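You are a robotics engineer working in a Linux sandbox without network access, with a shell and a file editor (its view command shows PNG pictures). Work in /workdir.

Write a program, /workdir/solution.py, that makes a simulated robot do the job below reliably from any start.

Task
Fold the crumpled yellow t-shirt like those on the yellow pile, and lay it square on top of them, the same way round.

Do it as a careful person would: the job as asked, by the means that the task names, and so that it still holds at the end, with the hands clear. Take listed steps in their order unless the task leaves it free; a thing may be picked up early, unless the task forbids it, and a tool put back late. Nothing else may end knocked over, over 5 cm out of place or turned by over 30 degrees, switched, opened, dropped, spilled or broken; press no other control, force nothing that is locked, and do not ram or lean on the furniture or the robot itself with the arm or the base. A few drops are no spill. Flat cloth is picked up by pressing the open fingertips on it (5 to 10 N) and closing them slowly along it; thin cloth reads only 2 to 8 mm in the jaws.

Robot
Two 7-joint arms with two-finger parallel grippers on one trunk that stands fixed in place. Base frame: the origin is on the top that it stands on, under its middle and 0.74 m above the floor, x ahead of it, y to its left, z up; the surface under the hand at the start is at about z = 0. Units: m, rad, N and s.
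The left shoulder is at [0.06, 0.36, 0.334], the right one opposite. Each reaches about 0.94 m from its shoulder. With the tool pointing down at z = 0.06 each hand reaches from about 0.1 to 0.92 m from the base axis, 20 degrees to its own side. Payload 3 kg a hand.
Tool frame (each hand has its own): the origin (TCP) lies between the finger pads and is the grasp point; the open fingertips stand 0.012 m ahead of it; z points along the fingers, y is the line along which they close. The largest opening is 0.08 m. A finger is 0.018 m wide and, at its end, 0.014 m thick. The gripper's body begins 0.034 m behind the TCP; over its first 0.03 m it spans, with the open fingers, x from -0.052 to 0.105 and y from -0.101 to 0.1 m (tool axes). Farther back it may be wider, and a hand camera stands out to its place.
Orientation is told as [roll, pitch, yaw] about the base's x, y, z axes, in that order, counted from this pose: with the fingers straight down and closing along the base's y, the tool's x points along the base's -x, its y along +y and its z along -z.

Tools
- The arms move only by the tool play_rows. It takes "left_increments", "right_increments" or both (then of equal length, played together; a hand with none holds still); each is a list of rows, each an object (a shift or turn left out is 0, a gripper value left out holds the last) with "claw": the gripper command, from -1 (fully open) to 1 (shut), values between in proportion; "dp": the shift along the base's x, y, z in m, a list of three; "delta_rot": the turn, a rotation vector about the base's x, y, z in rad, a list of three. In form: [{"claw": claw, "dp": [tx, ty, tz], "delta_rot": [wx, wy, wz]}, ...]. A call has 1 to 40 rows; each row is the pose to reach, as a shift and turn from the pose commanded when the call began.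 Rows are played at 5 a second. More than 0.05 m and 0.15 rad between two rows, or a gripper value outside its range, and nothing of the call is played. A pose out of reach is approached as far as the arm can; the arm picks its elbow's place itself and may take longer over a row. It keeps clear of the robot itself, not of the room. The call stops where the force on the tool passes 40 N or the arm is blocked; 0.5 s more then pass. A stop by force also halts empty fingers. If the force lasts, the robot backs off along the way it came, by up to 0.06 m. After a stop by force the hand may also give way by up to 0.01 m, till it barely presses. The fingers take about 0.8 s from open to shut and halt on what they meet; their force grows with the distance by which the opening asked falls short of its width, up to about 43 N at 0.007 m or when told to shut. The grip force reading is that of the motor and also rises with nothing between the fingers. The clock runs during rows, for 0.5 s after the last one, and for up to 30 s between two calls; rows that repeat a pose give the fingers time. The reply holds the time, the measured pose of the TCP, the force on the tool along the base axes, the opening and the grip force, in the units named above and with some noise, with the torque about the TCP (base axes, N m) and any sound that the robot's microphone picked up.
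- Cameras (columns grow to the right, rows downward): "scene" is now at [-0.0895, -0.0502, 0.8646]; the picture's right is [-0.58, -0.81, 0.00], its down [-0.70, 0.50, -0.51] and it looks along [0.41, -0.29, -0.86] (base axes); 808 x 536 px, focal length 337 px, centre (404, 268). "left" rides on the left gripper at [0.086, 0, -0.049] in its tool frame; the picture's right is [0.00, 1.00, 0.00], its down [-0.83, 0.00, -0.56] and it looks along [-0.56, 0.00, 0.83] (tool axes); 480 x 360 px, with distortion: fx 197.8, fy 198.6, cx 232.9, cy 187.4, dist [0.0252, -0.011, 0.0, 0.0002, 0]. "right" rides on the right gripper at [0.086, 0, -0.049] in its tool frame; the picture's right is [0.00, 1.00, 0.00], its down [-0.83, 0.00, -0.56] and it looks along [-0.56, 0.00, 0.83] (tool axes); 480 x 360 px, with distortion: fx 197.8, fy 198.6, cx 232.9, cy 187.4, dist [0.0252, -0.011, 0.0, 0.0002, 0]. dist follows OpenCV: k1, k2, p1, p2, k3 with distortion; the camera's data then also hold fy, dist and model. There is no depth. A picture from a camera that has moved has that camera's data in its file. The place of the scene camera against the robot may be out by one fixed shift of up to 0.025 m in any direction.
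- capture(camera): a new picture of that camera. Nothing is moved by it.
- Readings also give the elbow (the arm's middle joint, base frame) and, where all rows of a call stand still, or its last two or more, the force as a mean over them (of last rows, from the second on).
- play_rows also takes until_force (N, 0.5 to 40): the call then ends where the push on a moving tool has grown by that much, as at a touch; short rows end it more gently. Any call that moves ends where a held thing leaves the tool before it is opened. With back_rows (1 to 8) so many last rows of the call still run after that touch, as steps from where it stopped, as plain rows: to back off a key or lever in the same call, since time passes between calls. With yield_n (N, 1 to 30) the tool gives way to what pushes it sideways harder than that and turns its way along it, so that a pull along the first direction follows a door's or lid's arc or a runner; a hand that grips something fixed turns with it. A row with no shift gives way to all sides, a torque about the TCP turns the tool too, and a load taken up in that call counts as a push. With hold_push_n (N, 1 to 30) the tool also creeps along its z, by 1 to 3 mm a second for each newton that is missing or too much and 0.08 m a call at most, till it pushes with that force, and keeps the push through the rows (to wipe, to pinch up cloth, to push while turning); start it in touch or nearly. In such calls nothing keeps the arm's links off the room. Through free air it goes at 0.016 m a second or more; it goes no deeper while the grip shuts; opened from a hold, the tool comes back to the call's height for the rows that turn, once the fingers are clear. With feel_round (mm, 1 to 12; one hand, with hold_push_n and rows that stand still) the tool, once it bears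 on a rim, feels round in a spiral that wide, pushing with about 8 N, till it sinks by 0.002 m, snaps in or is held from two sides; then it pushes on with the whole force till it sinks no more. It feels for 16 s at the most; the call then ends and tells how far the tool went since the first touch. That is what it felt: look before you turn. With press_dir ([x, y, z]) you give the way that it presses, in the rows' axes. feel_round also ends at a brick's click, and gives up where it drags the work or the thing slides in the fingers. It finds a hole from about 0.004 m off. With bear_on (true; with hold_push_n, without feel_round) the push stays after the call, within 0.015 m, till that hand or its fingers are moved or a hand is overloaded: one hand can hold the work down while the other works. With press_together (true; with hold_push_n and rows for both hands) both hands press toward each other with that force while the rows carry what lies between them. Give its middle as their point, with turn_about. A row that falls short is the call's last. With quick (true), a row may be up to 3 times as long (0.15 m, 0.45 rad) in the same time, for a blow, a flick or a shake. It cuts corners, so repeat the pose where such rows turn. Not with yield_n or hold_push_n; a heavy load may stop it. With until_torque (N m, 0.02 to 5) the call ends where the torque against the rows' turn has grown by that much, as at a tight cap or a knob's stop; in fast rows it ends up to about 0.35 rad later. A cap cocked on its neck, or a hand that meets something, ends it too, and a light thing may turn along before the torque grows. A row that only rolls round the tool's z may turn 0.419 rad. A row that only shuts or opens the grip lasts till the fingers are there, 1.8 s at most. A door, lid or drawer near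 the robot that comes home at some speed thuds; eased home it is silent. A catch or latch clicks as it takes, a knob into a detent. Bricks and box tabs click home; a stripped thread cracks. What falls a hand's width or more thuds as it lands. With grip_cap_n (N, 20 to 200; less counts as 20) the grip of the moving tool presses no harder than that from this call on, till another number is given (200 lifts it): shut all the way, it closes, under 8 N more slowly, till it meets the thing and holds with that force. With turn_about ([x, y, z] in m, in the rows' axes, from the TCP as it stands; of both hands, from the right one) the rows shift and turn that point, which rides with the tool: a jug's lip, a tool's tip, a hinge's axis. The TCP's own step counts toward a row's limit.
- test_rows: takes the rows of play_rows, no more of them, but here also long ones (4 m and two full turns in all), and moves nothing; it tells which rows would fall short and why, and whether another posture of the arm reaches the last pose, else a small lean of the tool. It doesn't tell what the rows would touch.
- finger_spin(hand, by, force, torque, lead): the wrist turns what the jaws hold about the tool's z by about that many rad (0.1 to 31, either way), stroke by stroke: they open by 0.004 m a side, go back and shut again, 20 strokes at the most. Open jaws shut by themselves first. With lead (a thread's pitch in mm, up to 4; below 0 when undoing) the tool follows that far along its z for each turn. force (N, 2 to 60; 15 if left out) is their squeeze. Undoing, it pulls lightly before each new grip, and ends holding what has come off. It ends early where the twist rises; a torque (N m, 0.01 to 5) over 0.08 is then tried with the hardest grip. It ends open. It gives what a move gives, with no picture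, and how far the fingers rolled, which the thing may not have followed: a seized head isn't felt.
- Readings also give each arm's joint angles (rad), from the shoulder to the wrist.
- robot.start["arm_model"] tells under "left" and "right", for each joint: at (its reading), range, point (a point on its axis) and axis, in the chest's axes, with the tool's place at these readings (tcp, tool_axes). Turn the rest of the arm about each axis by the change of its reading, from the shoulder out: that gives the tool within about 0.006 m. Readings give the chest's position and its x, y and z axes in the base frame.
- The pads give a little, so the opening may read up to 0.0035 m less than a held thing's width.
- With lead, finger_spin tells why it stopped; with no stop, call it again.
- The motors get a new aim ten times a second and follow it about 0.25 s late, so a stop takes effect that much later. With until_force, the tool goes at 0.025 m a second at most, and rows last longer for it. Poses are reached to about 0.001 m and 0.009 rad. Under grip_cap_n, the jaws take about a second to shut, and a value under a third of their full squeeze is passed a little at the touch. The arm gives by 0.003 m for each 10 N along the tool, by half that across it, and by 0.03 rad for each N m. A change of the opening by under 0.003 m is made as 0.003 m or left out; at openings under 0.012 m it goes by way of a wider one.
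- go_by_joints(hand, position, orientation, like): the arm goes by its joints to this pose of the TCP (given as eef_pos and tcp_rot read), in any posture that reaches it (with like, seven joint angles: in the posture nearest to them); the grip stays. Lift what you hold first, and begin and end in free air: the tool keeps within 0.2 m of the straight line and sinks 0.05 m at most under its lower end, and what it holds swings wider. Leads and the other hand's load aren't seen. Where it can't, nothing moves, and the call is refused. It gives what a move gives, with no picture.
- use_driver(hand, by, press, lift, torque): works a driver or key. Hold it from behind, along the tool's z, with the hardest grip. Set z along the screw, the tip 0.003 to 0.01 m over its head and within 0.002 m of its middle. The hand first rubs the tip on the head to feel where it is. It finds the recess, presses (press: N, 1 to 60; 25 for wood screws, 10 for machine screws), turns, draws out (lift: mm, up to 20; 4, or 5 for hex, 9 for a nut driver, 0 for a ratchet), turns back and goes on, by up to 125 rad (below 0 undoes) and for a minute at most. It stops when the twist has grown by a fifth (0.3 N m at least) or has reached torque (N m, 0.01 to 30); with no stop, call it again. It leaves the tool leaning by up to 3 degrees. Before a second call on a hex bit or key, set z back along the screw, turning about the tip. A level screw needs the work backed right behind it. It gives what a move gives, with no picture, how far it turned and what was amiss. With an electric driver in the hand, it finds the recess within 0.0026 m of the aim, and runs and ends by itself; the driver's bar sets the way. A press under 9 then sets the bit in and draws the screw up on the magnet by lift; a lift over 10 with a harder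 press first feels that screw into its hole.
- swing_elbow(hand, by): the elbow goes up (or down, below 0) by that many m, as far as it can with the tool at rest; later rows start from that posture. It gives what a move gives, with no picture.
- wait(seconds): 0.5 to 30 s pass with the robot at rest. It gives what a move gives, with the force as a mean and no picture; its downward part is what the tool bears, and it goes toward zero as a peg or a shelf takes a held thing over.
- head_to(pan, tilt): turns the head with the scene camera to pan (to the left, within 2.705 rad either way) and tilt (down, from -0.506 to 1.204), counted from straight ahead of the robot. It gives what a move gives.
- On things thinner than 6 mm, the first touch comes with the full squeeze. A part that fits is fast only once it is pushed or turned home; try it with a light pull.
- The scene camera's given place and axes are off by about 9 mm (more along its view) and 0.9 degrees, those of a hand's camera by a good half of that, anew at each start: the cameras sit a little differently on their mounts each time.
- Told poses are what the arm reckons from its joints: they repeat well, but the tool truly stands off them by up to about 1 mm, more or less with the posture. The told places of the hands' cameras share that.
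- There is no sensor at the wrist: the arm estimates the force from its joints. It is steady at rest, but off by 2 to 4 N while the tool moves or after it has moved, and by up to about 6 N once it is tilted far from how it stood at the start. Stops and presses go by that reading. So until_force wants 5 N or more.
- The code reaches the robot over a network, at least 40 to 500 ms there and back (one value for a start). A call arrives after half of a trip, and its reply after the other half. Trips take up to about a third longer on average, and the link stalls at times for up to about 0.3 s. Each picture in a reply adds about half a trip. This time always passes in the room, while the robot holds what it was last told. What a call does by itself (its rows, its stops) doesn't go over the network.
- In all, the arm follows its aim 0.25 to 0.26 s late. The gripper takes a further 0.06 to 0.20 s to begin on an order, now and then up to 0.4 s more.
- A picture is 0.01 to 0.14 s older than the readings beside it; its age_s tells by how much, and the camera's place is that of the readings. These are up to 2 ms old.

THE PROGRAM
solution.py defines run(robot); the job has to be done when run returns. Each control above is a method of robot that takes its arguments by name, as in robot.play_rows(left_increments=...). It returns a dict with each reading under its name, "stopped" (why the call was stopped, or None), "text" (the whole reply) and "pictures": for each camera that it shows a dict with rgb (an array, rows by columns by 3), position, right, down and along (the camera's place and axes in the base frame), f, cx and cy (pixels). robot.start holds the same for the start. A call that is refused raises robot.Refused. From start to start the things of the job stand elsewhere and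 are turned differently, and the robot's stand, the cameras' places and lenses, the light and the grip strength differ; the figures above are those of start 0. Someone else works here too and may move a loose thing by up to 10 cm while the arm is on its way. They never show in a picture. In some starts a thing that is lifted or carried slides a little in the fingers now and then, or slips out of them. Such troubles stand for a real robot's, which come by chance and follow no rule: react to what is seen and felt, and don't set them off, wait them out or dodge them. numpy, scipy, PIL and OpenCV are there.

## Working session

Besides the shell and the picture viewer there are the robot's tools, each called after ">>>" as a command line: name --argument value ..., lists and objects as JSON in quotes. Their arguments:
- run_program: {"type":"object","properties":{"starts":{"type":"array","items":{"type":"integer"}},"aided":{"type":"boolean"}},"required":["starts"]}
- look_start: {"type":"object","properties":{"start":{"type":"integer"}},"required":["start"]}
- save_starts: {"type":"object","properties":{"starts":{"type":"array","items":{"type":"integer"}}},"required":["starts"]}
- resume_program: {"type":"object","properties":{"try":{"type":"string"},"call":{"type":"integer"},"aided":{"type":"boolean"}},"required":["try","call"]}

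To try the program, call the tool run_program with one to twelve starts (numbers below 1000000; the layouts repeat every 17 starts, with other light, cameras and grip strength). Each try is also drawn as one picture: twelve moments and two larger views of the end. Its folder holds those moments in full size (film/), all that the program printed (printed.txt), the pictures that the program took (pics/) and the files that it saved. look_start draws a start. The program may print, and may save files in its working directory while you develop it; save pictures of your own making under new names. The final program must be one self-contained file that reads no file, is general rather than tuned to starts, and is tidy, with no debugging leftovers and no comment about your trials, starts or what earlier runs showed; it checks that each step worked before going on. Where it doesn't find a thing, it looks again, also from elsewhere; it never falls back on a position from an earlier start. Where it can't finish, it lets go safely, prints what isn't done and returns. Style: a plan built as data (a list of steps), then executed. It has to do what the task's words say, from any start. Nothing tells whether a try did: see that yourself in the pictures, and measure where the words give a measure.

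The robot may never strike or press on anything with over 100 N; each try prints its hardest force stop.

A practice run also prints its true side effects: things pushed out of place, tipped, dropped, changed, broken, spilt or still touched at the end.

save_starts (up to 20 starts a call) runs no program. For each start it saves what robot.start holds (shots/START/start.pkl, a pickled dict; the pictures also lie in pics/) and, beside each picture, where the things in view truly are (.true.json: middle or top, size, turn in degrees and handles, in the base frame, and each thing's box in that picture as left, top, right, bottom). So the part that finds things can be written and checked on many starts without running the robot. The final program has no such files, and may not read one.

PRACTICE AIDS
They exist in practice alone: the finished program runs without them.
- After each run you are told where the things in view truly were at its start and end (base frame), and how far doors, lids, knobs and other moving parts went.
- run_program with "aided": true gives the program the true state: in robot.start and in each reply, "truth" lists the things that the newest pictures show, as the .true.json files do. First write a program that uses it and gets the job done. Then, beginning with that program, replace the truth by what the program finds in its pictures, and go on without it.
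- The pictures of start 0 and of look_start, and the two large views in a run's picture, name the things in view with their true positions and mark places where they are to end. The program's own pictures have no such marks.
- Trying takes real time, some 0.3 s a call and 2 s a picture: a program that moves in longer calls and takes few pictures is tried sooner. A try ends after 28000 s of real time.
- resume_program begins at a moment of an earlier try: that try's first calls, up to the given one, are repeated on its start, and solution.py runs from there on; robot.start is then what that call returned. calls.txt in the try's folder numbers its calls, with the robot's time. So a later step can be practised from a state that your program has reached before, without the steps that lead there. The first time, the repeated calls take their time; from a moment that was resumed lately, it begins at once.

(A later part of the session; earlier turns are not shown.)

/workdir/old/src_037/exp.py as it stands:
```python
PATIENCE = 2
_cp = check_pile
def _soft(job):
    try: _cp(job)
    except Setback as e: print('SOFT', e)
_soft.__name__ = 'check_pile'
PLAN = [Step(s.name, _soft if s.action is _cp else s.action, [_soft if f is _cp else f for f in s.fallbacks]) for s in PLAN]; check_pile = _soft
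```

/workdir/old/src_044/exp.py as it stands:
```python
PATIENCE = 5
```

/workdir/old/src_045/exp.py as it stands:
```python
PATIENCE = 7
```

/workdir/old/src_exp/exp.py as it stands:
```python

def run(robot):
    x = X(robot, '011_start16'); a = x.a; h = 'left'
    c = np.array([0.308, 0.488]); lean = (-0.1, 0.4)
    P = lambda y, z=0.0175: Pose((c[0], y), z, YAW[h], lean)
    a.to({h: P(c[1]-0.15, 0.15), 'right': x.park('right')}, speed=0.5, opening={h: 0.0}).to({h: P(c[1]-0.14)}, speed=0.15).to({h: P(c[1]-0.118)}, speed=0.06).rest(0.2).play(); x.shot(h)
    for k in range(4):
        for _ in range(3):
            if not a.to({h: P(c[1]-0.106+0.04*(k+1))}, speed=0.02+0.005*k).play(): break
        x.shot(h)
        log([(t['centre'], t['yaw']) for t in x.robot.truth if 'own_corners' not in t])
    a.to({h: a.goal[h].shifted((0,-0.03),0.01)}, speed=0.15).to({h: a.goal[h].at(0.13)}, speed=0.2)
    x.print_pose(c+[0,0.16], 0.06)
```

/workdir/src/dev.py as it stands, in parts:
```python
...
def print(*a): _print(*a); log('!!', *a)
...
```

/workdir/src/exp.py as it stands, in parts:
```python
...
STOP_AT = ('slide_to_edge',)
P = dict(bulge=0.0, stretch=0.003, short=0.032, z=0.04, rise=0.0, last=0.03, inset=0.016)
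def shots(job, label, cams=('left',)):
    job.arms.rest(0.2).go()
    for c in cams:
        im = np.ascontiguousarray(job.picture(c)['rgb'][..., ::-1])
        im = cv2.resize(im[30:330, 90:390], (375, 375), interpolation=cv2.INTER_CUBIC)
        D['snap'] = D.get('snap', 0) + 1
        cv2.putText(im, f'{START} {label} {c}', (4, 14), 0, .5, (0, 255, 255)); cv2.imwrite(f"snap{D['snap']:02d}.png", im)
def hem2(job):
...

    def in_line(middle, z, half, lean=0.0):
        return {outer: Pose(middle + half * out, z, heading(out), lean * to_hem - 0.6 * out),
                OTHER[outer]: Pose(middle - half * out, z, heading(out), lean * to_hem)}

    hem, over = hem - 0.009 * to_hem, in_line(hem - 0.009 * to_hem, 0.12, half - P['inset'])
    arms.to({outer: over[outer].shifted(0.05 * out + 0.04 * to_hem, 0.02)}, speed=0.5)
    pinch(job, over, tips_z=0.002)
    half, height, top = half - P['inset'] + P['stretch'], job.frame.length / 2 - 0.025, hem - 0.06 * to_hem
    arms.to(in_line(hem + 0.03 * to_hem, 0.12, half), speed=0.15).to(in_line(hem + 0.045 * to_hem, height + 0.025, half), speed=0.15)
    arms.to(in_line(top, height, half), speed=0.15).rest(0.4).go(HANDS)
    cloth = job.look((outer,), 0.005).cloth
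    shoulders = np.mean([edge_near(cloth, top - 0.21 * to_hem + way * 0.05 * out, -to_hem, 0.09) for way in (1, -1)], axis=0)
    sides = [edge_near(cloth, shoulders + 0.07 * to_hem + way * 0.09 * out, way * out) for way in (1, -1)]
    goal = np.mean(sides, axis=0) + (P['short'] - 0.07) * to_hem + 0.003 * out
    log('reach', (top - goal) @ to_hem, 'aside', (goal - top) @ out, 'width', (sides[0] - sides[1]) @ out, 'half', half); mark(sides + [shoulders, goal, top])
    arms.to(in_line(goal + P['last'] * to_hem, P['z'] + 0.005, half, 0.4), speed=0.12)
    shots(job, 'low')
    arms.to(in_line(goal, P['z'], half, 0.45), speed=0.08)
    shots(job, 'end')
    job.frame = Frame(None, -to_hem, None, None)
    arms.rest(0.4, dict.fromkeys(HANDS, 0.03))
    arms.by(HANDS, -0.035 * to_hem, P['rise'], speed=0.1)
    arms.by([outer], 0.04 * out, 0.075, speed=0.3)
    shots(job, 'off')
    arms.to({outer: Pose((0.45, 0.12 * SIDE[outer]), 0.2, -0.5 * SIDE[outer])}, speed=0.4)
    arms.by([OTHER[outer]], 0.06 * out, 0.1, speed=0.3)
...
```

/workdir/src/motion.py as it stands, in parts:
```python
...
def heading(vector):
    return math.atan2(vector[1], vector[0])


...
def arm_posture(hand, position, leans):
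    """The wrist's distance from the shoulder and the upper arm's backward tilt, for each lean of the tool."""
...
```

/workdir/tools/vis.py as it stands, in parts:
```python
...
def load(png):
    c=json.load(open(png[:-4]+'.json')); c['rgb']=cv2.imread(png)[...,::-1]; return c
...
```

```bash
cd /workdir && head -75 runs/059_*/log.txt | cut -c1-220; echo ------; head -60 runs/060_*/log.txt | cut -c1-220; cat src/dev.py; cat build.sh
```

```text
!! Couldn't jump: jump
== fold_hem after call 0 clock 0
#1 capture scene real 1 clock None 
{'bulge': 0.0, 'stretch': 0.003, 'short': 0.032, 'z': 0.04, 'rise': 0.0, 'last': 0.03, 'inset': 0.016}
#2 play_rows  real 6 clock 257.2 
      l [0.3582, 0.2042, 0.1196] [-0.003, 0.601, 0.009] F[-0.5, -1.5, -0.1] w0.04 g0.1
        ql [0.161, 0.112, 0.215, 2.543, 0.225, 1.063, 0.223]
      r [0.2159, 0.2021, 0.1207] [-0.002, -0.003, 0.007] F[-0.9, 1.1, -1.1] w0.04 g0.0
        qr [0.789, 0.476, 0.513, 2.086, -0.379, 0.668, 1.55]
      ['stops so far: 1, the hardest at 40 N']
#3 capture scene real 7 clock None 
#4 play_rows  real 13 clock 259.8 
      l [0.359, 0.2039, 0.0184] [-0.011, 0.601, 0.005] F[-0.1, -0.8, 8.6] w0.0398 g0.0
        ql [0.173, 0.414, 0.197, 2.499, 0.199, 0.805, 0.206]
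      r [0.2162, 0.2023, 0.0165] [-0.004, -0.003, 0.006] F[-0.2, -1.2, 3.7] w0.0401 g0.4
        qr [0.902, 0.703, 0.37, 2.025, -0.513, 0.506, 1.641]
      ['stops so far: 1, the hardest at 40 N']
#5 play_rows  real 50 clock 266.1 
      l [0.3589, 0.2036, 0.0188] [-0.007, 0.602, 0.005] F[-0.3, -2.2, 9.2] w0.004 g14.8
        ql [0.175, 0.414, 0.197, 2.498, 0.195, 0.808, 0.208]
      r [0.2162, 0.2019, 0.0168] [0.003, -0.005, 0.003] F[-0.5, -1.1, 5.1] w0.0043 g11.9
        qr [0.904, 0.7, 0.367, 2.032, -0.517, 0.496, 1.646]
      ['stops so far: 1, the hardest at 40 N']
#6 play_rows  real 72 clock 270.4 
      l [0.3618, 0.1436, 0.189] [-0.005, 0.604, 0.007] F[-1.4, 0.1, 1.2] w0.0038 g14.6
        ql [0.218, 0.017, 0.272, 2.431, 0.29, 1.25, 0.33]
      r [0.2126, 0.1419, 0.1892] [-0.005, 0.002, 0.005] F[-0.4, 0.3, -2.0] w0.0043 g11.6
        qr [0.703, 0.166, 0.571, 2.295, -0.138, 0.716, 1.368]
      ['stops so far: 1, the hardest at 40 N']
#7 capture left real 74 clock None 
reach 0.17000000000000007 aside -0.009749999999999964 width 0.1815000000000001 half 0.07475000000000002
#8 play_rows  real 88 clock 273.6 
      l [0.3533, 0.0041, 0.0441] [0.45, 0.581, 0.15] F[0.2, -1.1, 2.0] w0.0038 g14.8
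        ql [0.529, 0.66, 0.302, 1.957, -0.01, 1.251, 0.857]
      r [0.2046, 0.0017, 0.0451] [0.396, 0.002, 0.004] F[1.2, -0.4, -1.1] w0.004 g9.8
        qr [0.672, 0.415, 0.365, 2.868, -0.168, -0.454, 1.145]
      ['stops so far: 1, the hardest at 40 N']
#9 capture left real 91 clock None 
#10 play_rows  real 98 clock 275.5 
      l [0.3542, -0.0258, 0.0402] [0.511, 0.578, 0.171] F[0.1, -0.3, 0.6] w0.0038 g15.0
        ql [0.585, 0.744, 0.297, 1.819, -0.026, 1.339, 0.916]
      r [0.2049, -0.0271, 0.0418] [0.44, -0.002, 0.004] F[0.8, 1.6, -2.4] w0.004 g10.2
        qr [0.332, 0.524, 0.672, 2.941, 0.075, -0.574, 0.805]
      ['stops so far: 1, the hardest at 40 N']
#11 capture left real 100 clock None 
#12 play_rows  real 108 clock 277.8 
      l [0.3533, -0.0438, 0.0396] [0.511, 0.578, 0.171] F[0.5, -0.2, 1.1] w0.0299 g0.1
        ql [0.606, 0.775, 0.302, 1.759, -0.023, 1.365, 0.934]
      r [0.2059, -0.0348, 0.0426] [0.44, 0.007, 0.014] F[0.0, 0.7, -1.6] w0.0301 g0.0
        qr [0.29, 0.518, 0.675, 2.958, 0.035, -0.567, 0.801]
      ['stops so far: 1, the hardest at 40 N']
!! Couldn't fold the hem up to the shoulders: a hand fell short
#13 play_rows  real 113 clock 279.3 
      l [0.3543, -0.0438, 0.0398] [0.511, 0.578, 0.171] F[0.5, -0.1, 1.3] w0.0499 g0.2
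        ql [0.606, 0.777, 0.302, 1.758, -0.023, 1.365, 0.934]
      r [0.206, -0.0351, 0.0425] [0.44, 0.007, 0.014] F[0.0, 0.6, -1.6] w0.05 g0.1
        qr [0.29, 0.518, 0.675, 2.958, 0.035, -0.567, 0.801]
      ['stops so far: 1, the hardest at 40 N']
#14 play_rows  real 119 clock 281.4 
      l [0.354, -0.0439, 0.1605] [0.51, 0.578, 0.169] F[-0.5, -0.9, 1.1] w0.0499 g0.2
        ql [0.478, 0.569, 0.449, 1.784, -0.016, 1.559, 0.976]
      r [0.2056, -0.0356, 0.1597] [0.459, 0.314, 0.084] F[0.8, 0.6, -2.5] w0.05 g0.1
        qr [-1.021, 0.698, 1.665, 2.958, -0.543, 0.284, 1.182]
      ['stops so far: 1, the hardest at 40 N']
#15 play_rows  real 121 clock 284.9 
      l [0.401, 0.3, 0.2598] [-0.004, 0.002, -1.572] F[1.0, -0.3, 1.0] w0.0499 g0.0
        ql [0.035, -0.538, 0.147, 2.794, 0.096, 0.888, -1.471]
      r [0.3994, -0.3009, 0.2602] [0.0, -0.005, 1.564] F[-0.3, 1.6, -2.6] w0.05 g0.0
        qr [-1.766, 1.243, 2.021, 2.704, -1.028, 1.45, -0.585]
      ['stops so far: 1, the hardest at 40 N']
#16 go_by_joints  real 124 clock 289.7 
      l [0.4017, 0.2995, 0.2599] [-0.004, 0.002, -1.572] F[0.5, -0.4, 1.2] w0.0499 g0.1
        ql [0.037, -0.536, 0.147, 2.791, 0.096, 0.887, -1.471]
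      r [0.3996, -0.3001, 0.2601] [0.002, -0.002, 1.571] F[-1.5, -0.9, -0.1] w0.05 g0.1
        qr [0.182, -0.539, -0.009, 2.8, -0.002, 0.885, -1.395]
------
!! Couldn't jump: jump
== fold_hem after call 0 clock 0
#1 capture scene real 1 clock None 
{'bulge': 0.0, 'stretch': 0.003, 'short': 0.032, 'z': 0.04, 'rise': 0.0, 'last': 0.03, 'inset': 0.016}
#2 play_rows  real 3 clock 290.6 
      l [0.3648, 0.1938, 0.1196] [-0.002, 0.599, -0.024] F[0.6, -0.8, 1.2] w0.0394 g0.1
        ql [0.169, 0.136, 0.23, 2.506, 0.206, 1.072, 0.229]
      r [0.2122, 0.1972, 0.12] [0.0, -0.005, -0.021] F[0.9, 0.3, -2.0] w0.0396 g0.2
        qr [0.789, 0.464, 0.515, 2.108, -0.377, 0.656, 1.583]
#3 capture scene real 4 clock None 
#4 play_rows  real 9 clock 293.0 
      l [0.3661, 0.1937, 0.0189] [0.0, 0.595, -0.023] F[-1.6, 1.2, 9.5] w0.0394 g0.0
        ql [0.188, 0.429, 0.206, 2.464, 0.168, 0.82, 0.227]
      r [0.2126, 0.1977, 0.0167] [0.002, -0.001, -0.021] F[0.6, 0.4, 2.9] w0.0396 g0.1
        qr [0.901, 0.691, 0.37, 2.049, -0.515, 0.489, 1.676]
#5 play_rows  real 17 clock 294.7 
      l [0.3663, 0.1936, 0.019] [0.0, 0.595, -0.025] F[-0.1, -1.1, 8.7] w0.0037 g40.9
        ql [0.188, 0.429, 0.206, 2.464, 0.168, 0.822, 0.227]
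      r [0.2124, 0.1977, 0.0167] [0.0, -0.004, -0.023] F[0.2, 0.2, 3.9] w0.0036 g40.1
        qr [0.904, 0.691, 0.367, 2.049, -0.515, 0.49, 1.679]
#6 play_rows  real 33 clock 299.0 
      l [0.3663, 0.1352, 0.1888] [-0.003, 0.6, -0.026] F[-1.0, 1.0, 0.8] w0.0037 g41.2
        ql [0.223, 0.042, 0.286, 2.398, 0.271, 1.257, 0.328]
      r [0.2074, 0.1379, 0.1897] [0.0, -0.004, -0.021] F[1.6, -0.1, 0.3] w0.0036 g40.9
        qr [0.67, 0.152, 0.613, 2.316, -0.14, 0.703, 1.407]
#7 capture left real 34 clock None 
reach 0.16600000000000006 aside -0.00925 width 0.18650000000000003 half 0.07975000000000002
#8 play_rows  real 45 clock 302.0 
      l [0.3549, -0.0004, 0.0448] [0.448, 0.58, 0.11] F[-1.3, -0.3, 0.7] w0.0037 g40.5
        ql [0.538, 0.668, 0.304, 1.936, -0.031, 1.265, 0.843]
      r [0.1956, 0.0018, 0.0452] [0.401, -0.002, -0.019] F[1.5, 0.5, -0.1] w0.0036 g41.0
        qr [0.75, 0.412, 0.325, 2.88, -0.145, -0.485, 1.187]
#9 capture left real 47 clock None 
#10 play_rows  real 53 clock 303.6 
      l [0.3544, -0.0309, 0.0399] [0.506, 0.576, 0.133] F[0.5, 1.0, -0.2] w0.0037 g41.1
        ql [0.595, 0.752, 0.3, 1.801, -0.045, 1.349, 0.904]
      r [0.1955, -0.0167, 0.0428] [0.433, -0.001, -0.021] F[0.1, 2.2, -0.4] w0.0036 g41.2
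        qr [0.52, 0.48, 0.538, 2.929, 0.009, -0.576, 0.974]
#11 capture left real 54 clock None 
#12 play_rows  real 62 clock 305.5 
      l [0.3543, -0.047, 0.0396] [0.506, 0.576, 0.126] F[0.7, 2.2, 1.2] w0.0298 g0.0
        ql [0.616, 0.784, 0.304, 1.744, -0.047, 1.374, 0.916]
      r [0.1951, -0.0241, 0.0436] [0.431, 0.0, -0.021] F[-1.3, 2.1, -0.2] w0.0304 g0.1
        qr [0.531, 0.466, 0.506, 2.948, -0.035, -0.583, 1.004]
!! Couldn't fold the hem up to the shoulders: a hand fell short
#13 play_rows  real 67 clock 307.0 
      l [0.3534, -0.0468, 0.0394] [0.506, 0.576, 0.129] F[1.1, 0.8, 2.2] w0.0496 g0.1
        ql [0.616, 0.782, 0.304, 1.747, -0.044, 1.372, 0.918]
      r [0.1953, -0.024, 0.0436] [0.431, 0.0, -0.021] F[-1.4, 2.1, -0.3] w0.0505 g0.1
        qr [0.531, 0.466, 0.506, 2.948, -0.035, -0.581, 1.004]
#14 play_rows  real 74 clock 308.9 
      l [0.3542, -0.0463, 0.1601] [0.502, 0.574, 0.127] F[0.4, -0.7, 0.3] w0.0496 g0.0
        ql [0.583, 0.555, 0.342, 1.773, 0.01, 1.562, 0.916]
      r [0.1956, -0.0242, 0.16] [0.429, 0.309, 0.046] F[1.3, 0.8, -0.9] w0.0505 g0.1
        qr [-0.951, 0.677, 1.651, 2.943, -0.62, 0.264, 1.33]
#15 play_rows  real 75 clock 311.8 
      l [0.399, 0.3009, 0.2605] [0.002, -0.003, -1.571] F[-1.3, -2.1, 0.6] w0.0496 g0.0
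        ql [-0.087, -0.564, 0.272, 2.801, 0.19, 0.894, -1.545]
      r [0.4004, -0.3, 0.2603] [0.0, -0.002, 1.574] F[0.0, 2.8, -1.3] w0.0505 g0.0
        qr [-1.738, 1.279, 2.012, 2.697, -1.052, 1.487, -0.572]


# ================================================================ DEVELOPMENT WRAPPER (not part of the final build)
import os, re, pickle, time, traceback, functools
START = int(re.search(r'start(\d+)', os.getcwd()).group(1)) if 'start' in os.getcwd() else -1
np.set_printoptions(precision=4, suppress=True)
def log(*a):
    with open('log.txt', 'a') as f: _print(*a, file=f)
_print = print
def print(*a): _print(*a); log('!!', *a)
class Log:
    def __init__(self, robot):
        self._r = robot; self.start = robot.start; self.Refused = robot.Refused; self.t0 = time.time(); self.n = 0; self.last = 0; self.clock = 0
    def __getattr__(self, name):
        f = getattr(self._r, name)
        def g(**kw):
            try: res = f(**kw)
            except self.Refused as e:
                self.n += 1; log(f'#{self.n} {name} REFUSED {e}'); raise
            self.n += 1
            if name != 'capture': self.last = self.n; self.clock = res.get('clock')
            s = f"#{self.n} {name} {kw.get('camera','')} real {time.time()-self.t0:.0f} clock {res.get('clock')} {res.get('stopped') or ''}"
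            if 'clock' in res:
                for h in HANDS:
                    if name != 'play_rows' or h + '_increments' in kw:
                        s += f"\n      {h[0]} {res[h+'_eef_pos']} {res[h+'_tcp_rot']} F{res[h+'_ft_force']} w{res[h+'_width']} g{res[h+'_gripper_force']}"
                        s += f"\n        q{h[0]} {res[h+'_joint angles']}"
                extra = [l for l in res['text'].split('\n') if not l.startswith(('left', 'right', 'chest', 'clock', 'head'))]
                if extra: s += '\n      ' + str(extra)
            log(s)
            return res
        return g
D = dict(n=0, rgb=None, im=None, step='', first=None)
def _cell(p): return ((np.asarray(p) - MAP_LOW) / CELL)[..., ::-1]
def _save():
    im = D['im'][::-1, ::-1].copy(); c = int(899 - _cell([0, D['y']])[0]); c = int(np.clip(c, 170, 730))
    im = im[20:290, c-170:c+170].copy()
    cv2.putText(im, f"{START}/{D['n']} {D['step']}", (2, 12), 0, .42, (0, 255, 255)); cv2.putText(im, D['text'], (2, 264), 0, .42, (0, 255, 255))
    cv2.imwrite(f"dbg{D['n']:02d}.png", im)
def draw(rgb, mask=None, y=0.0):
    D['im'] = np.clip(rgb, 0, 255).astype(np.uint8)[..., ::-1].copy(); D['n'] += 1; D['text'] = ''; D['y'] = y
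    if mask is not None: D['im'][grow(mask, CELL) & ~mask] = (255, 0, 255)
    _save()
def mark(pts=(), lines=(), text=''):
    for l in lines: cv2.polylines(D['im'], [np.round(_cell(l)).astype(np.int32)], True, (0, 255, 0), 1)
    for p in pts: cv2.circle(D['im'], tuple(int(v) for v in _cell(p)), 2, (0, 0, 255), -1)
    D['text'] += text + ' '; _save()
    if text: log('  >', text)
def after(owner, name):
    def deco(hook):
        f = owner[name] if isinstance(owner, dict) else getattr(owner, name)
        @functools.wraps(f)
        def g(*a, **k):
            r = f(*a, **k); hook(r, *a, **k); return r
        owner.__setitem__(name, g) if isinstance(owner, dict) else setattr(owner, name, g)
    return deco
G = globals()
@after(View, 'map')
def _(r, *a):
    D['rgb'] = r.rgb
    if D['first'] is None: D['first'] = r.rgb
_look = Job.look
def look(self, *a, **k):
    D['first'] = None; r = _look(self, *a, **k); draw(D['first'], r.cloth, float(MAP_XY[r.cloth][:, 1].mean())); return r
Job.look = look
@after(G, 'fit_drape')
def _(r, *a):
    if r[0] is not None: mark(lines=[r[0].on_table(along_outline(CUT, 0.01))], text=f'e{r[1]:.4f}')
@after(G, 'first_fold')
def _(r, job): mark(text=f'{r[0].round(3)} bow {r[1]:.3f} oh {outline_of(job.sight.cloth)[:, 0].max() - job.edge:.3f}')
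@after(Job, 'measure')
def _(r, *a): mark(lines=[r[0].corners()], text=f'{r[0].length:.3f}x{r[0].width:.3f} +{r[1]:.3f} -{r[2]:.3f} {math.degrees(heading(r[0].axis)):.1f}'); log('   centre', r[0].centre)
@after(G, 'calibrate')
def _(r, *a): log('  > agreeing', r[1])
@after(G, 'search_folded_shirt')
def _(r, job, z, places):
    draw(D['rgb'], None, r[1].centre[1]); mark(lines=[(job.pile or r[1]).corners() if job.on_pile else r[1].corners()], text=f'{r[1].centre.round(3)} {math.degrees(heading(r[1].axis)):.1f} sea {math.degrees(heading(r[2])):.1f}')
_pinch = pinch
def pinch(job, poses, *a, **k):
    mark([p.xy for p in poses.values()]); return _pinch(job, poses, *a, **k)
def _wrap(step):
    def action(job):
        D['step'] = step.action.__name__; log(f'== {step.action.__name__} after call {job.robot.last} clock {job.robot.clock}')
        pickle.dump(({k: v for k, v in job.__dict__.items() if k not in ('robot', 'arms', 'sight', 'drape', 'pile', 'frame')},
                     {k: getattr(job, k) and tuple(getattr(job, k)) for k in ('sight', 'pile', 'frame')}, job.drape and job.drape.values, job.edge), open(f'job_{job.robot.last:03d}_{D["step"]}.pkl', 'wb'))
        if job.mounts: pickle.dump(job.mounts, open('mounts.pkl', 'wb'))
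        if D['step'] in STOP_AT: raise SystemExit
        step.action(job)
    return action
def load_job(robot, path):
    job = Job(Log(robot)); plain, tuples, drape, job.arms.table_edge = pickle.load(open('/workdir/runs/' + path, 'rb')); job.__dict__.update(plain)
    for k, c in (('sight', Sight), ('pile', Frame), ('frame', Frame)): setattr(job, k, tuples[k] and c(*tuples[k]))
    job.drape = None if drape is None else Drape(drape); draw(np.zeros(MAP_SHAPE + (3,)))
    return job
def wrapped(plan, first=None):
    w = {s.action: _wrap(s) for s in plan}; steps = [Step(s.name, w[s.action], [w[f] for f in s.fallbacks]) for s in plan]
    if first: steps.insert(0, Step('jump', lambda job: require(False, 'jump'), [w[G[first]]]))
    return steps
RESUME, STOP_AT, PATIENCE, FIRST = None, (), 4, None
def run(robot):
    try:
        if RESUME:
            job = load_job(robot, RESUME); first = FIRST or re.search(r'job_\d+_(\w+)\.pkl', RESUME).group(1); pd = G['put_down']
            G['put_down'] = lambda job: G.__setitem__('put_down', pd)
        else: job, first = Job(Log(robot)), None
        undone = execute(job, wrapped(PLAN, first), PATIENCE) + execute(job, wrapped(WIND_UP), 3)
        print('undone', undone)
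    except SystemExit: pass
    except Exception: log(traceback.format_exc()); raise
def probe(job, label):
    arms = job.arms; part, arms.queue = arms.queue[:40], []; arms.goal = dict(arms.aim)
    rows = {h + '_increments': r for h in HANDS for r in [arms.rows_for(h, part)] if r}
    try: t = job.robot._r.test_rows(**rows)['text']
    except Exception as e: t = 'REFUSED ' + str(e)
    log('PROBE', label, len(part), t.replace('\n', ' | ')[:420]); return t
cd /workdir && cat src/motion.py src/vision.py src/shirt.py src/job.py > solution.py
[ "$1" = final ] || cat src/dev.py src/exp.py >> solution.py
```

```bash
cd /workdir && cat > /tmp/t.py <<'E'
import pickle,sys,glob
sys.path.insert(0,'/workdir')
exec(open('src/motion.py').read())
s=pickle.load(open(sorted(glob.glob('shots/*/start.pkl'))[0],'rb'))
for j in s['arm_model']['right']['joints'] if 'joints' in s['arm_model']['right'] else s['arm_model']['right'].items(): print(j)
for xy,z,lean in [((0.2046,0.0017),0.045,(0,0.4)),((0.2049,-0.027),0.04,(0,0.45)),((0.206,-0.035),0.04,(0,0.45)),((0.1955,-0.0167),0.04,(0,0.45)),((0.195,-0.024),0.04,(0,0.45)),((0.195,-0.066),0.04,(0,0.45)),((0.195,-0.066),0.04,(-0.15,0.45)),((0.195,-0.066),0.04,(-0.3,0.45)),((0.195,-0.066),0.04,(0,0.3)),((0.195,-0.066),0.04,(0,0.2)),((0.195,-0.066),0.04,(0,0.0))]:
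    print(xy,lean,arm_posture('right',np.append(xy,z),np.array([lean])))
E
python3 /tmp/t.py; grep -h -A14 "== fold_hem" runs/046_*/log.txt | head -5; for d in runs/046_* runs/045_*; do echo $d; awk '/^== fold_hem/{f=1} /^== check_bundle/{f=0} f' $d/log.txt | grep -A1 "^      r" | tail -9 | head -5; done
```

```text
('at', [-0.4475, -0.63303, 0.00681, 2.68152, 0.00401, 1.09327, -0.44401])
('range', [[-2.86234, 2.86234], [-1.72788, 1.72788], [-2.86234, 2.86234], [0.10472, 3.03687], [-2.86234, 2.86234], [-0.57596, 3.12414], [-3.64774, 2.07694]])
('point', [[0.06, -0.36, 0.0], [0.06, -0.36, 0.0], [-0.1085, -0.2791, 0.2548], [-0.0483, -0.3074, 0.3036], [0.294, -0.4699, 0.2004], [0.294, -0.4699, 0.2004], [0.3734, -0.5077, 0.0933]])
('axis', [[0.0, 0.0, 1.0], [0.4328, 0.9015, 0.0], [-0.5334, 0.2561, 0.8062], [0.4278, 0.9038, -0.004], [0.8019, -0.3816, -0.4597], [0.4295, 0.9031, -0.0005], [-0.0004, -0.0003, -1.0]])
('slides', [False, False, False, False, False, False, False])
('tcp', [0.3734, -0.5077, -0.0067])
('tool_axes', [[-1.0, -0.0001, 0.0004], [-0.0001, 1.0, -0.0003], [-0.0004, -0.0003, -1.0]])
(0.2046, 0.0017) (0, 0.4) (array([0.27206838]), array([-0.34361068]))
(0.2049, -0.027) (0, 0.45) (array([0.25788129]), array([-0.33279235]))
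(0.206, -0.035) (0, 0.45) (array([0.25338308]), array([-0.32204]))
(0.1955, -0.0167) (0, 0.45) (array([0.26134928]), array([-0.34753453]))
(0.195, -0.024) (0, 0.45) (array([0.25671483]), array([-0.33807215]))
(0.195, -0.066) (0, 0.45) (array([0.23298381]), array([-0.27719592]))
(0.195, -0.066) (-0.15, 0.45) (array([0.23411523]), array([-0.22884622]))
(0.195, -0.066) (-0.3, 0.45) (array([0.24239582]), array([-0.2120869]))
(0.195, -0.066) (0, 0.3) (array([0.22294862]), array([-0.28647793]))
(0.195, -0.066) (0, 0.2) (array([0.2275465]), array([-0.25128312]))
(0.195, -0.066) (0, 0.0) (array([0.25106895]), array([-0.19256839]))
== fold_hem after call 85 clock 219.6
#87 play_rows  real 656 clock 224.4 
      l [0.367, 0.2013, 0.1201] [0.001, 0.604, -0.026] F[-1.2, 1.1, -2.2] w0.0398 g0.0
        ql [0.164, 0.138, 0.218, 2.505, 0.194, 1.082, 0.22]
      r [0.2156, 0.2062, 0.1203] [-0.007, 0.007, -0.035] F[1.6, -0.6, -0.7] w0.0398 g0.1
runs/046_start40
--
      r [0.2113, 0.1455, 0.1898] [0.002, 0.009, -0.031] F[-0.1, -0.7, -0.5] w0.0037 g8.1
        qr [0.71, 0.173, 0.569, 2.286, -0.127, 0.712, 1.4]
--
      r [0.2064, -0.0177, 0.0404] [0.448, 0.005, -0.03] F[1.9, 0.2, -0.4] w0.0037 g8.5
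runs/046_start41
--
      r [0.2061, 0.1518, 0.1905] [0.0, -0.007, -0.038] F[-2.7, 0.3, -0.6] w0.004 g6.8
        qr [0.702, 0.187, 0.593, 2.269, -0.169, 0.723, 1.452]
--
      r [0.201, -0.004, 0.0402] [0.447, -0.007, -0.038] F[-2.1, 1.0, -2.8] w0.0036 g6.8
runs/046_start44
--
      r [0.2057, 0.1488, 0.1893] [-0.002, -0.004, -0.031] F[0.7, 0.2, -0.1] w0.0037 g12.3
        qr [0.686, 0.183, 0.607, 2.281, -0.164, 0.717, 1.44]
--
      r [0.2, -0.0064, 0.0397] [0.445, 0.002, -0.031] F[-0.4, 1.1, 0.1] w0.0037 g11.3
runs/046_start45
--
      r [0.2107, 0.1384, 0.1897] [-0.003, 0.003, -0.014] F[-0.3, 0.5, 0.9] w0.0032 g20.5
        qr [0.553, 0.173, 0.723, 2.307, -0.171, 0.717, 1.412]
--
      r [0.2073, -0.0209, 0.0402] [0.445, 0.0, -0.02] F[-1.1, 1.7, 1.8] w0.0032 g21.2
runs/046_start68
--
      r [0.2128, 0.1375, 0.1902] [-0.002, 0.0, 0.0] F[0.9, 0.8, 0.1] w0.0034 g23.1
        qr [0.696, 0.15, 0.576, 2.311, -0.127, 0.709, 1.365]
--
      r [0.2121, -0.0124, 0.0405] [0.447, 0.005, 0.0] F[0.5, -0.5, -0.6] w0.0034 g22.8
runs/046_start85
--
      r [0.2076, 0.1453, 0.1886] [-0.003, -0.005, 0.021] F[0.9, -0.9, -0.8] w0.0032 g40.2
        qr [0.714, 0.173, 0.574, 2.29, -0.152, 0.712, 1.375]
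--
      r [0.2114, -0.0027, 0.0406] [0.444, -0.002, 0.024] F[2.7, -0.4, -2.8] w0.0032 g39.9
runs/045_start37
--
      r [0.2077, 0.1469, 0.1907] [0.005, -0.002, -0.033] F[-1.4, 0.9, 0.2] w0.0036 g22.9
        qr [0.347, 0.243, 0.941, 2.285, -0.297, 0.73, 1.531]
--
      r [0.2014, -0.0166, 0.0422] [0.45, -0.005, -0.042] F[-2.3, 1.9, 1.1] w0.0036 g23.1
runs/045_start39
--
      r [0.2005, 0.1459, 0.1884] [0.0, 0.002, -0.014] F[0.3, -0.9, 0.0] w0.0042 g9.5
        qr [0.71, 0.171, 0.588, 2.295, -0.143, 0.71, 1.415]
--
      r [0.1985, -0.0092, 0.0401] [0.443, 0.0, -0.012] F[1.9, -1.5, 0.4] w0.0042 g9.4
runs/045_start43
--
      r [0.2055, 0.144, 0.1893] [-0.002, -0.005, -0.025] F[0.6, 1.8, -1.7] w0.0037 g27.1
        qr [0.648, 0.173, 0.642, 2.297, -0.168, 0.712, 1.435]
--
      r [0.2019, -0.0132, 0.0395] [0.442, -0.003, -0.026] F[0.6, -0.3, 0.5] w0.0037 g26.3
runs/045_start50
--
      r [0.2067, 0.1474, 0.1898] [0.005, -0.003, -0.033] F[0.3, -0.1, 1.1] w0.0038 g5.8
        qr [0.672, 0.176, 0.618, 2.288, -0.161, 0.709, 1.438]
--
      r [0.2009, -0.0102, 0.0395] [0.45, -0.002, -0.037] F[1.1, 0.5, -0.6] w0.0038 g6.4
runs/045_start51
--
      r [0.203, 0.1202, 0.1882] [0.007, -0.002, 0.074] F[0.9, 2.3, 0.1] w0.0032 g39.3
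        qr [0.564, 0.103, 0.714, 2.386, -0.108, 0.672, 1.286]
--
      r [0.2135, -0.0396, 0.0396] [0.454, -0.005, 0.065] F[1.0, -0.5, -0.2] w0.0032 g39.5
runs/045_start53
--
      r [0.2067, 0.1464, 0.19] [-0.002, -0.004, -0.044] F[0.7, 1.1, -1.4] w0.0036 g21.2
        qr [0.644, 0.18, 0.646, 2.286, -0.171, 0.717, 1.454]
--
      r [0.2002, -0.0126, 0.0395] [0.447, 0.0, -0.04] F[0.8, -0.2, 0.3] w0.0036 g22.0
```

```bash
cd /workdir && python3 - <<'E'
s=open('src/exp.py').read()
s=s.replace("P = dict(bulge=0.0, stretch=0.003, short=0.032, z=0.04, rise=0.0, last=0.03, inset=0.016)","P = dict(stretch=0.003, short=0.035, z=0.04, rise=0.0, last=0.03, inset=0.016, lift=0.055, back=0.03)")
s=s.replace("job.frame.length / 2 - 0.025, hem - 0.06 * to_hem","job.frame.length / 2 - 0.025, hem - P['back'] * to_hem")
s=s.replace("height + 0.025, half)","height + P['lift'], half)")
s=s.replace("    shots(job, 'low')\n","")
open('src/exp.py','w').write(s)
E
sh build.sh; cat tools/hemcmp.sh; cat tools/snaps.py; cat tools/bundles.py
```

```text
cd /workdir; python3 tools/snaps.py "$@"; cp pics/o.png pics/a.png; python3 tools/bundles.py "$@"
python3 - <<'F'
import cv2,numpy as np
a,b=cv2.imread('/workdir/pics/a.png'),cv2.imread('/workdir/pics/o.png'); w=max(a.shape[1],b.shape[1])
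cv2.imwrite('/workdir/pics/o.png',np.vstack([np.pad(i,((0,0),(0,w-i.shape[1]),(0,0))) for i in (a,b)]))
F
import sys,glob; sys.path.insert(0,'/workdir/tools')
from vis import *
ims=[cv2.imread(f) for n in sys.argv[1:] for r in sorted(glob.glob(f'/workdir/runs/{int(n):03d}_*')) for f in sorted(glob.glob(r+'/snap*.png'))]
cv2.imwrite('/workdir/pics/o.png',tile(ims,min(len(ims),3 if len(ims) in (6,9) else 4 if len(ims)%4==0 else 5)))
import sys,glob,re,cv2,pickle
sys.path.insert(0,'/workdir/tools')
from zoom import *
ims=[]
for r in sorted(sum([glob.glob(f'/workdir/runs/{int(n):03d}_*') for n in sys.argv[1:]],[])):
    log=open(r+'/log.txt').read()
    fs=sorted(glob.glob(r+'/pics/*_scene.png')); off=len(fs)-log.count('capture scene')
    for m in re.finditer(r'== check_bundle after call (\d+)',log):
        seg=log[:m.start()].rsplit('==',1)[1]
        if 'fold_hem' not in seg[:20]: continue
        k=log[:m.start()].count('capture scene')
        res=re.search(r'  > (.*)',log[m.start():]).group(1)
        x,y=map(float,re.search(r'centre \[\s*([-\d.]+)\s+([-\d.]+)',log[m.start():]).groups())
        im=top(fs[off+k],pickle.load(open(r+'/mounts.pkl','rb')),0.012,(x-.125,x+.125),(y-.14,y+.13),0.00072)[:345,:372]
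        g=im.astype(np.float32); m0=np.median(g[120:220,120:250],axis=(0,1)); im=np.clip((g/m0-1)*1.8*np.array([60,170,190])+np.array([60,170,190]),0,255).astype(np.uint8)
        cv2.putText(im,res,(40,30),0,.5,(0,255,255)); ims.append(im)
cv2.imwrite('/workdir/pics/o.png',tile(ims,min(5,len(ims))))
```

>>> resume_program --try "046_start85" --call 95

```text
start 85: the program ran to its end; ended at 316 s after 22 calls; force stops 0; side effects: none; picture: runs/062_start85/film.png
truly, at the start (base frame, m): yellow t-shirt middle [0.245, -0.162, 0.026], its own corners (two of the hem, then the upper outer ends) [[0.227, -0.155, 0.001], [0.26, -0.213, 0.001], [0.281, -0.25, 0.005], [0.181, -0.087, 0.001]], the middle of its top edge [0.243, -0.277, 0.001], 24% lying open
truly, at the end (base frame, m): yellow t-shirt middle [0.269, 0.02, 0.012], its own corners (two of the hem, then the upper outer ends) [[0.234, -0.079, 0.012], [0.303, -0.066, 0.008], [0.214, -0.015, 0.01], [0.327, -0.008, 0.01]], the middle of its top edge [0.273, -0.098, 0.002], 27% lying open; folded yellow t-shirt middle [0.277, 0.201, 0.031], turned 94.0 degrees; folded yellow t-shirt middle [0.262, 0.202, 0.01], turned 88.0 degrees
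Couldn't jump: jump
Couldn't fold the hem up to the shoulders: a hand fell short
undone ['fold the hem up to the shoulders', 'check the folded shirt', "slide it to the table's edge", 'bring the pile within reach of both hands', 'lay the shirt on the pile', 'smooth the collar', 'check the pile']
```

>>> resume_program --try "046_start44" --call 121

```text
start 44: the program ran to its end; ended at 321 s after 15 calls; force stops 0; side effects: none; picture: runs/063_start44/film.png
truly, at the start (base frame, m): yellow t-shirt middle [0.274, -0.002, 0.026], its own corners (two of the hem, then the upper outer ends) [[0.257, 0.004, 0.001], [0.291, -0.053, 0.001], [0.314, -0.088, 0.005], [0.207, 0.07, 0.001]], the middle of its top edge [0.277, -0.117, 0.001], 24% lying open
truly, at the end (base frame, m): yellow t-shirt middle [0.271, 0.078, 0.011], its own corners (two of the hem, then the upper outer ends) [[0.229, -0.029, 0.016], [0.326, -0.028, 0.011], [0.222, 0.058, 0.01], [0.308, 0.057, 0.007]], the middle of its top edge [0.281, -0.034, 0.002], 28% lying open; folded yellow t-shirt middle [0.305, 0.354, 0.031], turned 91.0 degrees; folded yellow t-shirt middle [0.295, 0.351, 0.01], turned 89.0 degrees
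Couldn't jump: jump
Couldn't fold the hem up to the shoulders: a hand fell short
undone ['fold the hem up to the shoulders', 'check the folded shirt', "slide it to the table's edge", 'bring the pile within reach of both hands', 'lay the shirt on the pile', 'smooth the collar', 'check the pile']
```

>>> resume_program --try "045_start43" --call 84

```text
start 43: the program ran to its end; ended at 247 s after 15 calls; force stops 0; side effects: none; picture: runs/064_start43/film.png
truly, at the start (base frame, m): yellow t-shirt middle [0.285, -0.027, 0.026], its own corners (two of the hem, then the upper outer ends) [[0.267, -0.025, 0.001], [0.313, -0.073, 0.001], [0.342, -0.103, 0.005], [0.204, 0.03, 0.001]], the middle of its top edge [0.312, -0.139, 0.001], 24% lying open
truly, at the end (base frame, m): yellow t-shirt middle [0.277, 0.084, 0.012], its own corners (two of the hem, then the upper outer ends) [[0.23, -0.021, 0.006], [0.307, -0.017, 0.006], [0.225, 0.06, 0.01], [0.325, 0.053, 0.005]], the middle of its top edge [0.274, -0.028, 0.002], 28% lying open; folded yellow t-shirt middle [0.305, 0.355, 0.031], turned 90.0 degrees; folded yellow t-shirt middle [0.295, 0.352, 0.01], turned 88.0 degrees
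Couldn't jump: jump
Couldn't fold the hem up to the shoulders: a hand fell short
undone ['fold the hem up to the shoulders', 'check the folded shirt', "slide it to the table's edge", 'bring the pile within reach of both hands', 'lay the shirt on the pile', 'smooth the collar', 'check the pile']
```

```bash
cd /workdir && for r in 062 063 064; do awk '/^#6 /{f=1} f; /^!! Couldn.t fold/{exit}' runs/${r}_*/log.txt | cut -c1-160; echo; done
```

```text
#6 play_rows  real 70 clock 271.0 
      l [0.3612, 0.1739, 0.1881] [-0.003, 0.604, 0.009] F[-1.8, -1.5, 1.0] w0.0047 g39.8
        ql [0.281, -0.017, 0.15, 2.473, 0.262, 1.253, 0.284]
      r [0.2123, 0.1717, 0.1896] [-0.004, 0.002, 0.007] F[0.4, -0.4, -1.3] w0.0043 g11.0
        qr [0.709, 0.253, 0.59, 2.19, -0.204, 0.752, 1.428]
      ['stops so far: 1, the hardest at 40 N']
#7 capture left real 72 clock None 
reach 0.16525000000000006 aside -0.013250000000000078 width 0.1815000000000001 half 0.07475000000000002
#8 play_rows  real 91 clock 274.6 
      l [0.3497, 0.0089, 0.0397] [0.502, 0.578, 0.164] F[-0.1, -0.5, 1.5] w0.0043 g40.2
        ql [0.634, 0.661, 0.201, 1.946, 0.023, 1.279, 0.836]
      r [0.2009, 0.0062, 0.0404] [0.447, 0.0, 0.007] F[2.4, 1.0, -1.5] w0.0041 g11.0
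        qr [0.85, 0.456, 0.161, 2.85, -0.335, -0.559, 1.295]
      ['stops so far: 1, the hardest at 40 N']
#9 capture left real 93 clock None 
#10 play_rows  real 128 clock 281.4 
      l [0.3503, -0.0265, 0.0397] [0.515, 0.576, 0.17] F[-0.3, -0.2, 1.2] w0.0302 g0.1
        ql [0.67, 0.726, 0.213, 1.826, 0.028, 1.337, 0.88]
      r [0.202, -0.019, 0.0424] [0.447, 0.0, 0.007] F[0.5, 1.1, -2.3] w0.0302 g0.0
        qr [0.483, 0.487, 0.518, 2.927, -0.068, -0.574, 0.965]
      ['stops so far: 1, the hardest at 40 N']
!! Couldn't fold the hem up to the shoulders: a hand fell short

#6 play_rows  real 83 clock 304.1 
      l [0.3674, 0.165, 0.1887] [-0.001, 0.597, -0.024] F[-0.3, -0.1, 0.4] w0.0037 g27.2
        ql [0.311, 0.005, 0.14, 2.442, 0.248, 1.258, 0.281]
      r [0.2079, 0.1684, 0.19] [0.003, -0.005, -0.023] F[0.4, 1.8, -1.4] w0.0041 g14.4
        qr [0.737, 0.232, 0.565, 2.213, -0.19, 0.737, 1.456]
#7 capture left real 85 clock None 
reach 0.16475000000000006 aside -0.008750000000000011 width 0.18750000000000003 half 0.07975000000000002
#8 play_rows  real 105 clock 307.8 
      l [0.3544, 0.0004, 0.0396] [0.51, 0.573, 0.127] F[1.0, -0.1, 0.6] w0.0036 g26.4
        ql [0.637, 0.686, 0.213, 1.901, -0.012, 1.306, 0.838]
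      r [0.1964, 0.0032, 0.0401] [0.445, 0.0, -0.021] F[0.7, 1.0, -0.6] w0.0039 g14.5
        qr [0.579, 0.499, 0.506, 2.876, 0.005, -0.564, 1.004]
#9 capture left real 107 clock None 
#10 play_rows  real 116 clock 309.5 
      l [0.3546, -0.0172, 0.0395] [0.511, 0.572, 0.129] F[1.9, 0.8, 1.3] w0.0296 g0.1
        ql [0.654, 0.717, 0.22, 1.843, -0.007, 1.332, 0.857]
      r [0.1963, 0.0018, 0.0419] [0.452, -0.002, -0.021] F[0.5, -0.2, 0.0] w0.0299 g0.0
        qr [0.527, 0.508, 0.56, 2.885, 0.044, -0.572, 0.956]
!! Couldn't fold the hem up to the shoulders: a hand fell short

#6 play_rows  real 72 clock 227.4 
      l [0.3648, 0.1705, 0.1898] [-0.001, 0.594, -0.024] F[1.6, -2.1, -0.6] w0.0034 g26.3
        ql [0.319, -0.01, 0.124, 2.457, 0.244, 1.257, 0.276]
      r [0.2081, 0.1734, 0.1898] [0.0, -0.004, -0.019] F[2.8, 0.8, -1.3] w0.0037 g25.9
        qr [0.681, 0.26, 0.627, 2.19, -0.227, 0.75, 1.478]
#7 capture left real 75 clock None 
reach 0.1712500000000001 aside -0.004250000000000019 width 0.1895000000000001 half 0.07925000000000007
#8 play_rows  real 103 clock 231.3 
      l [0.3572, -0.001, 0.0395] [0.501, 0.576, 0.122] F[-1.3, -0.7, -1.6] w0.0034 g26.3
        ql [0.641, 0.689, 0.208, 1.892, -0.005, 1.307, 0.826]
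      r [0.2002, 0.0032, 0.04] [0.452, 0.0, -0.019] F[0.7, 0.0, 0.4] w0.0037 g26.2
        qr [0.653, 0.485, 0.396, 2.873, -0.113, -0.571, 1.098]
#9 capture left real 107 clock None 
#10 play_rows  real 120 clock 233.6 
      l [0.3568, -0.0182, 0.0394] [0.508, 0.574, 0.126] F[0.7, 0.0, -1.5] w0.0304 g0.0
        ql [0.66, 0.721, 0.213, 1.834, -0.002, 1.335, 0.848]
      r [0.1996, -0.0037, 0.0405] [0.452, 0.0, -0.017] F[-0.4, 0.4, 0.9] w0.0295 g0.1
        qr [0.55, 0.501, 0.503, 2.892, -0.028, -0.578, 0.998]
!! Couldn't fold the hem up to the shoulders: a hand fell short
```

```bash
cd /workdir && for d in runs/046_start44 runs/046_start85 runs/045_start51 runs/057_* runs/058_* runs/061_*; do echo $d; awk '/^== fold_hem/{f=1} /^== check_bundle/{f=0} f' $d/log.txt | grep -A1 "^      r" | grep -v "^--" | tail -10 | cut -c1-90; done
```

```text
runs/046_start44
      r [0.2099, 0.2092, 0.0163] [-0.005, -0.009, -0.032] F[0.2, 0.3, 5.1] w0.0406 g1.0
        qr [0.918, 0.714, 0.372, 2.004, -0.522, 0.522, 1.698]
      r [0.2101, 0.2096, 0.0165] [-0.002, -0.005, -0.03] F[-0.8, -0.1, 6.7] w0.0041 g12.9
        qr [0.913, 0.714, 0.375, 2.004, -0.518, 0.517, 1.693]
      r [0.2057, 0.1488, 0.1893] [-0.002, -0.004, -0.031] F[0.7, 0.2, -0.1] w0.0037 g12.3
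        qr [0.686, 0.183, 0.607, 2.281, -0.164, 0.717, 1.44]
      r [0.2, -0.0064, 0.0397] [0.445, 0.002, -0.031] F[-0.4, 1.1, 0.1] w0.0037 g11.3
        qr [1.089, 0.316, 0.148, 2.548, 2.578, 0.169, -1.312]
      r [0.3996, -0.3007, 0.2599] [-0.004, -0.005, 1.571] F[-0.9, 1.4, -0.8] w0.0298 g0.0
        qr [0.204, -0.545, -0.035, 2.805, -0.017, 0.876, -1.386]
runs/046_start85
      r [0.2087, 0.206, 0.0162] [-0.009, 0.0, 0.024] F[-0.4, -1.8, 3.0] w0.0401 g0.4
        qr [0.909, 0.709, 0.379, 2.014, -0.515, 0.518, 1.635]
      r [0.2091, 0.2062, 0.0166] [-0.003, -0.007, 0.021] F[-0.4, -2.6, 2.4] w0.0032 g40.3
        qr [0.915, 0.707, 0.372, 2.018, -0.518, 0.511, 1.644]
      r [0.2076, 0.1453, 0.1886] [-0.003, -0.005, 0.021] F[0.9, -0.9, -0.8] w0.0032 g40.2
        qr [0.714, 0.173, 0.574, 2.29, -0.152, 0.712, 1.375]
      r [0.2114, -0.0027, 0.0406] [0.444, -0.002, 0.024] F[2.7, -0.4, -2.8] w0.0032 g39.9
        qr [0.998, 0.326, 0.22, 2.532, 2.459, 0.155, -1.276]
      r [0.3999, -0.3006, 0.2607] [-0.002, -0.003, 1.573] F[-0.2, -1.3, -1.2] w0.0302 g0.1
        qr [0.112, -0.543, 0.065, 2.8, 0.047, 0.883, -1.436]
runs/045_start51
      r [0.2021, 0.1811, 0.0165] [0.0, -0.004, 0.07] F[-0.6, -1.3, 7.4] w0.0403 g0.4
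        qr [0.853, 0.67, 0.412, 2.112, -0.592, 0.469, 1.651]
      r [0.2022, 0.181, 0.0167] [0.007, -0.004, 0.075] F[-0.4, -0.8, 6.4] w0.0035 g38.7
        qr [0.852, 0.668, 0.412, 2.115, -0.595, 0.461, 1.649]
      r [0.203, 0.1202, 0.1882] [0.007, -0.002, 0.074] F[0.9, 2.3, 0.1] w0.0032 g39.3
        qr [0.564, 0.103, 0.714, 2.386, -0.108, 0.672, 1.286]
      r [0.2135, -0.0396, 0.0396] [0.454, -0.005, 0.065] F[1.0, -0.5, -0.2] w0.0032 g39.5
        qr [0.874, 0.279, 0.274, 2.634, 2.436, 0.213, -1.361]
      r [0.3993, -0.3011, 0.2598] [0.005, -0.002, 1.576] F[0.4, 1.8, 1.0] w0.0304 g0.1
        qr [0.152, -0.539, 0.021, 2.798, 0.017, 0.887, -1.417]
runs/057_start85
      r [0.2099, 0.0345, 0.0997] [0.264, -0.002, 0.005] F[2.4, -1.3, -1.9] w0.0038 g8.1
        qr [0.485, 0.171, 0.684, 2.793, 0.063, -0.026, 1.079]
      r [0.2078, -0.0372, 0.0397] [0.449, -0.004, 0.011] F[-0.4, -0.6, -1.8] w0.0038 g8.6
        qr [1.773, 0.293, -0.51, 2.69, 2.33, 0.354, -1.002]
      r [0.2085, -0.0719, 0.0403] [0.466, 0.288, 0.079] F[1.2, 1.5, -2.0] w0.0299 g0.0
        qr [1.571, 0.229, -0.518, 2.793, 1.77, 0.599, -0.656]
      r [0.3997, -0.3009, 0.2599] [-0.002, -0.003, 1.573] F[-0.7, -0.6, -0.9] w0.0299 g0.0
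        qr [0.735, -0.635, -0.588, 2.786, -0.415, 0.946, -1.079]
      r [0.4007, -0.3002, 0.2596] [-0.003, -0.002, 1.571] F[-0.3, -0.3, -0.4] w0.0299 g0.0
        qr [0.185, -0.539, -0.012, 2.801, -0.007, 0.878, -1.391]
runs/058_start44
      r [0.198, 0.0369, 0.1005] [0.274, -0.002, -0.023] F[0.3, 1.1, -0.8] w0.0036 g41.0
        qr [0.543, 0.162, 0.653, 2.805, 0.031, -0.049, 1.168]
      r [0.1918, -0.03, 0.0401] [0.452, 0.001, -0.023] F[-0.7, 1.6, 0.1] w0.0036 g41.2
        qr [1.991, 0.326, -0.649, 2.695, 2.381, 0.372, -0.922]
      r [0.1907, -0.0649, 0.0405] [0.466, 0.342, 0.063] F[-0.7, -1.8, -1.1] w0.0304 g0.1
        qr [1.751, 0.25, -0.653, 2.801, 1.784, 0.667, -0.585]
      r [0.4002, -0.3007, 0.26] [0.007, -0.009, 1.569] F[0.4, 1.9, -1.8] w0.0304 g0.1
        qr [0.799, -0.654, -0.654, 2.775, -0.452, 0.969, -1.047]
      r [0.4002, -0.3001, 0.26] [-0.004, 0.0, 1.572] F[-0.3, 1.6, -1.4] w0.0304 g0.2
        qr [0.185, -0.541, -0.012, 2.803, -0.007, 0.876, -1.393]
runs/061_start43
      r [0.2033, -0.0023, 0.0451] [0.4, 0.003, -0.021] F[3.7, -0.6, 0.9] w0.0037 g26.2
        qr [0.756, 0.407, 0.272, 2.878, -0.229, -0.48, 1.23]
      r [0.2033, -0.0228, 0.0423] [0.435, -0.002, -0.017] F[2.6, 2.2, -1.0] w0.0037 g25.8
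        qr [0.454, 0.489, 0.564, 2.934, 0.003, -0.571, 0.932]
      r [0.202, -0.0575, 0.0418] [0.445, 0.305, 0.058] F[3.5, -3.3, -1.2] w0.0295 g0.1
        qr [-0.248, 0.618, 0.82, 2.925, -0.527, -0.182, 1.016]
      r [0.401, -0.2911, 0.2618] [-0.017, 0.0, 1.576] F[1.7, -0.4, -0.5] w0.0295 g0.2
        qr [-1.766, 1.189, 2.039, 2.709, -1.012, 1.396, -0.586]
      r [0.4, -0.3001, 0.2603] [0.0, 0.0, 1.569] F[0.7, -1.2, -1.0] w0.0295 g0.0
        qr [0.178, -0.541, -0.005, 2.8, -0.002, 0.883, -1.393]
```

```bash
cd /workdir && python3 - <<'E'
s=open('src/exp.py').read()
s=s.replace("lift=0.055, back=0.03)","lift=0.045, back=0.04, inner=0.25)")
s=s.replace("heading(out), lean * to_hem)}","heading(out), lean * to_hem - P['inner'] * out)}")
open('src/exp.py','w').write(s)
E
sh build.sh; grep -n "inner" src/exp.py
```

```text
4:P = dict(stretch=0.003, short=0.035, z=0.04, rise=0.0, last=0.03, inset=0.016, lift=0.045, back=0.04, inner=0.25)
21:                OTHER[outer]: Pose(middle - half * out, z, heading(out), lean * to_hem - P['inner'] * out)}
```

>>> resume_program --try "046_start85" --call 95

```text
start 85: the program ran to its end; ended at 290 s after 14 calls; force stops 0; side effects: tee pile was pushed out of place; picture: runs/065_start85/film.png
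truly, at the start (base frame, m): yellow t-shirt middle [0.245, -0.162, 0.026], its own corners (two of the hem, then the upper outer ends) [[0.227, -0.155, 0.001], [0.26, -0.213, 0.001], [0.281, -0.25, 0.005], [0.181, -0.087, 0.001]], the middle of its top edge [0.243, -0.277, 0.001], 24% lying open
truly, at the end (base frame, m): yellow t-shirt middle [0.272, 0.07, 0.012], its own corners (two of the hem, then the upper outer ends) [[0.237, -0.032, 0.008], [0.308, -0.02, 0.006], [0.216, 0.038, 0.01], [0.33, 0.042, 0.01]], the middle of its top edge [0.274, -0.047, 0.002], 27% lying open; folded yellow t-shirt middle [0.274, 0.372, 0.031], turned 93.0 degrees; folded yellow t-shirt middle [0.26, 0.374, 0.01], turned 87.0 degrees
Couldn't jump: jump
```

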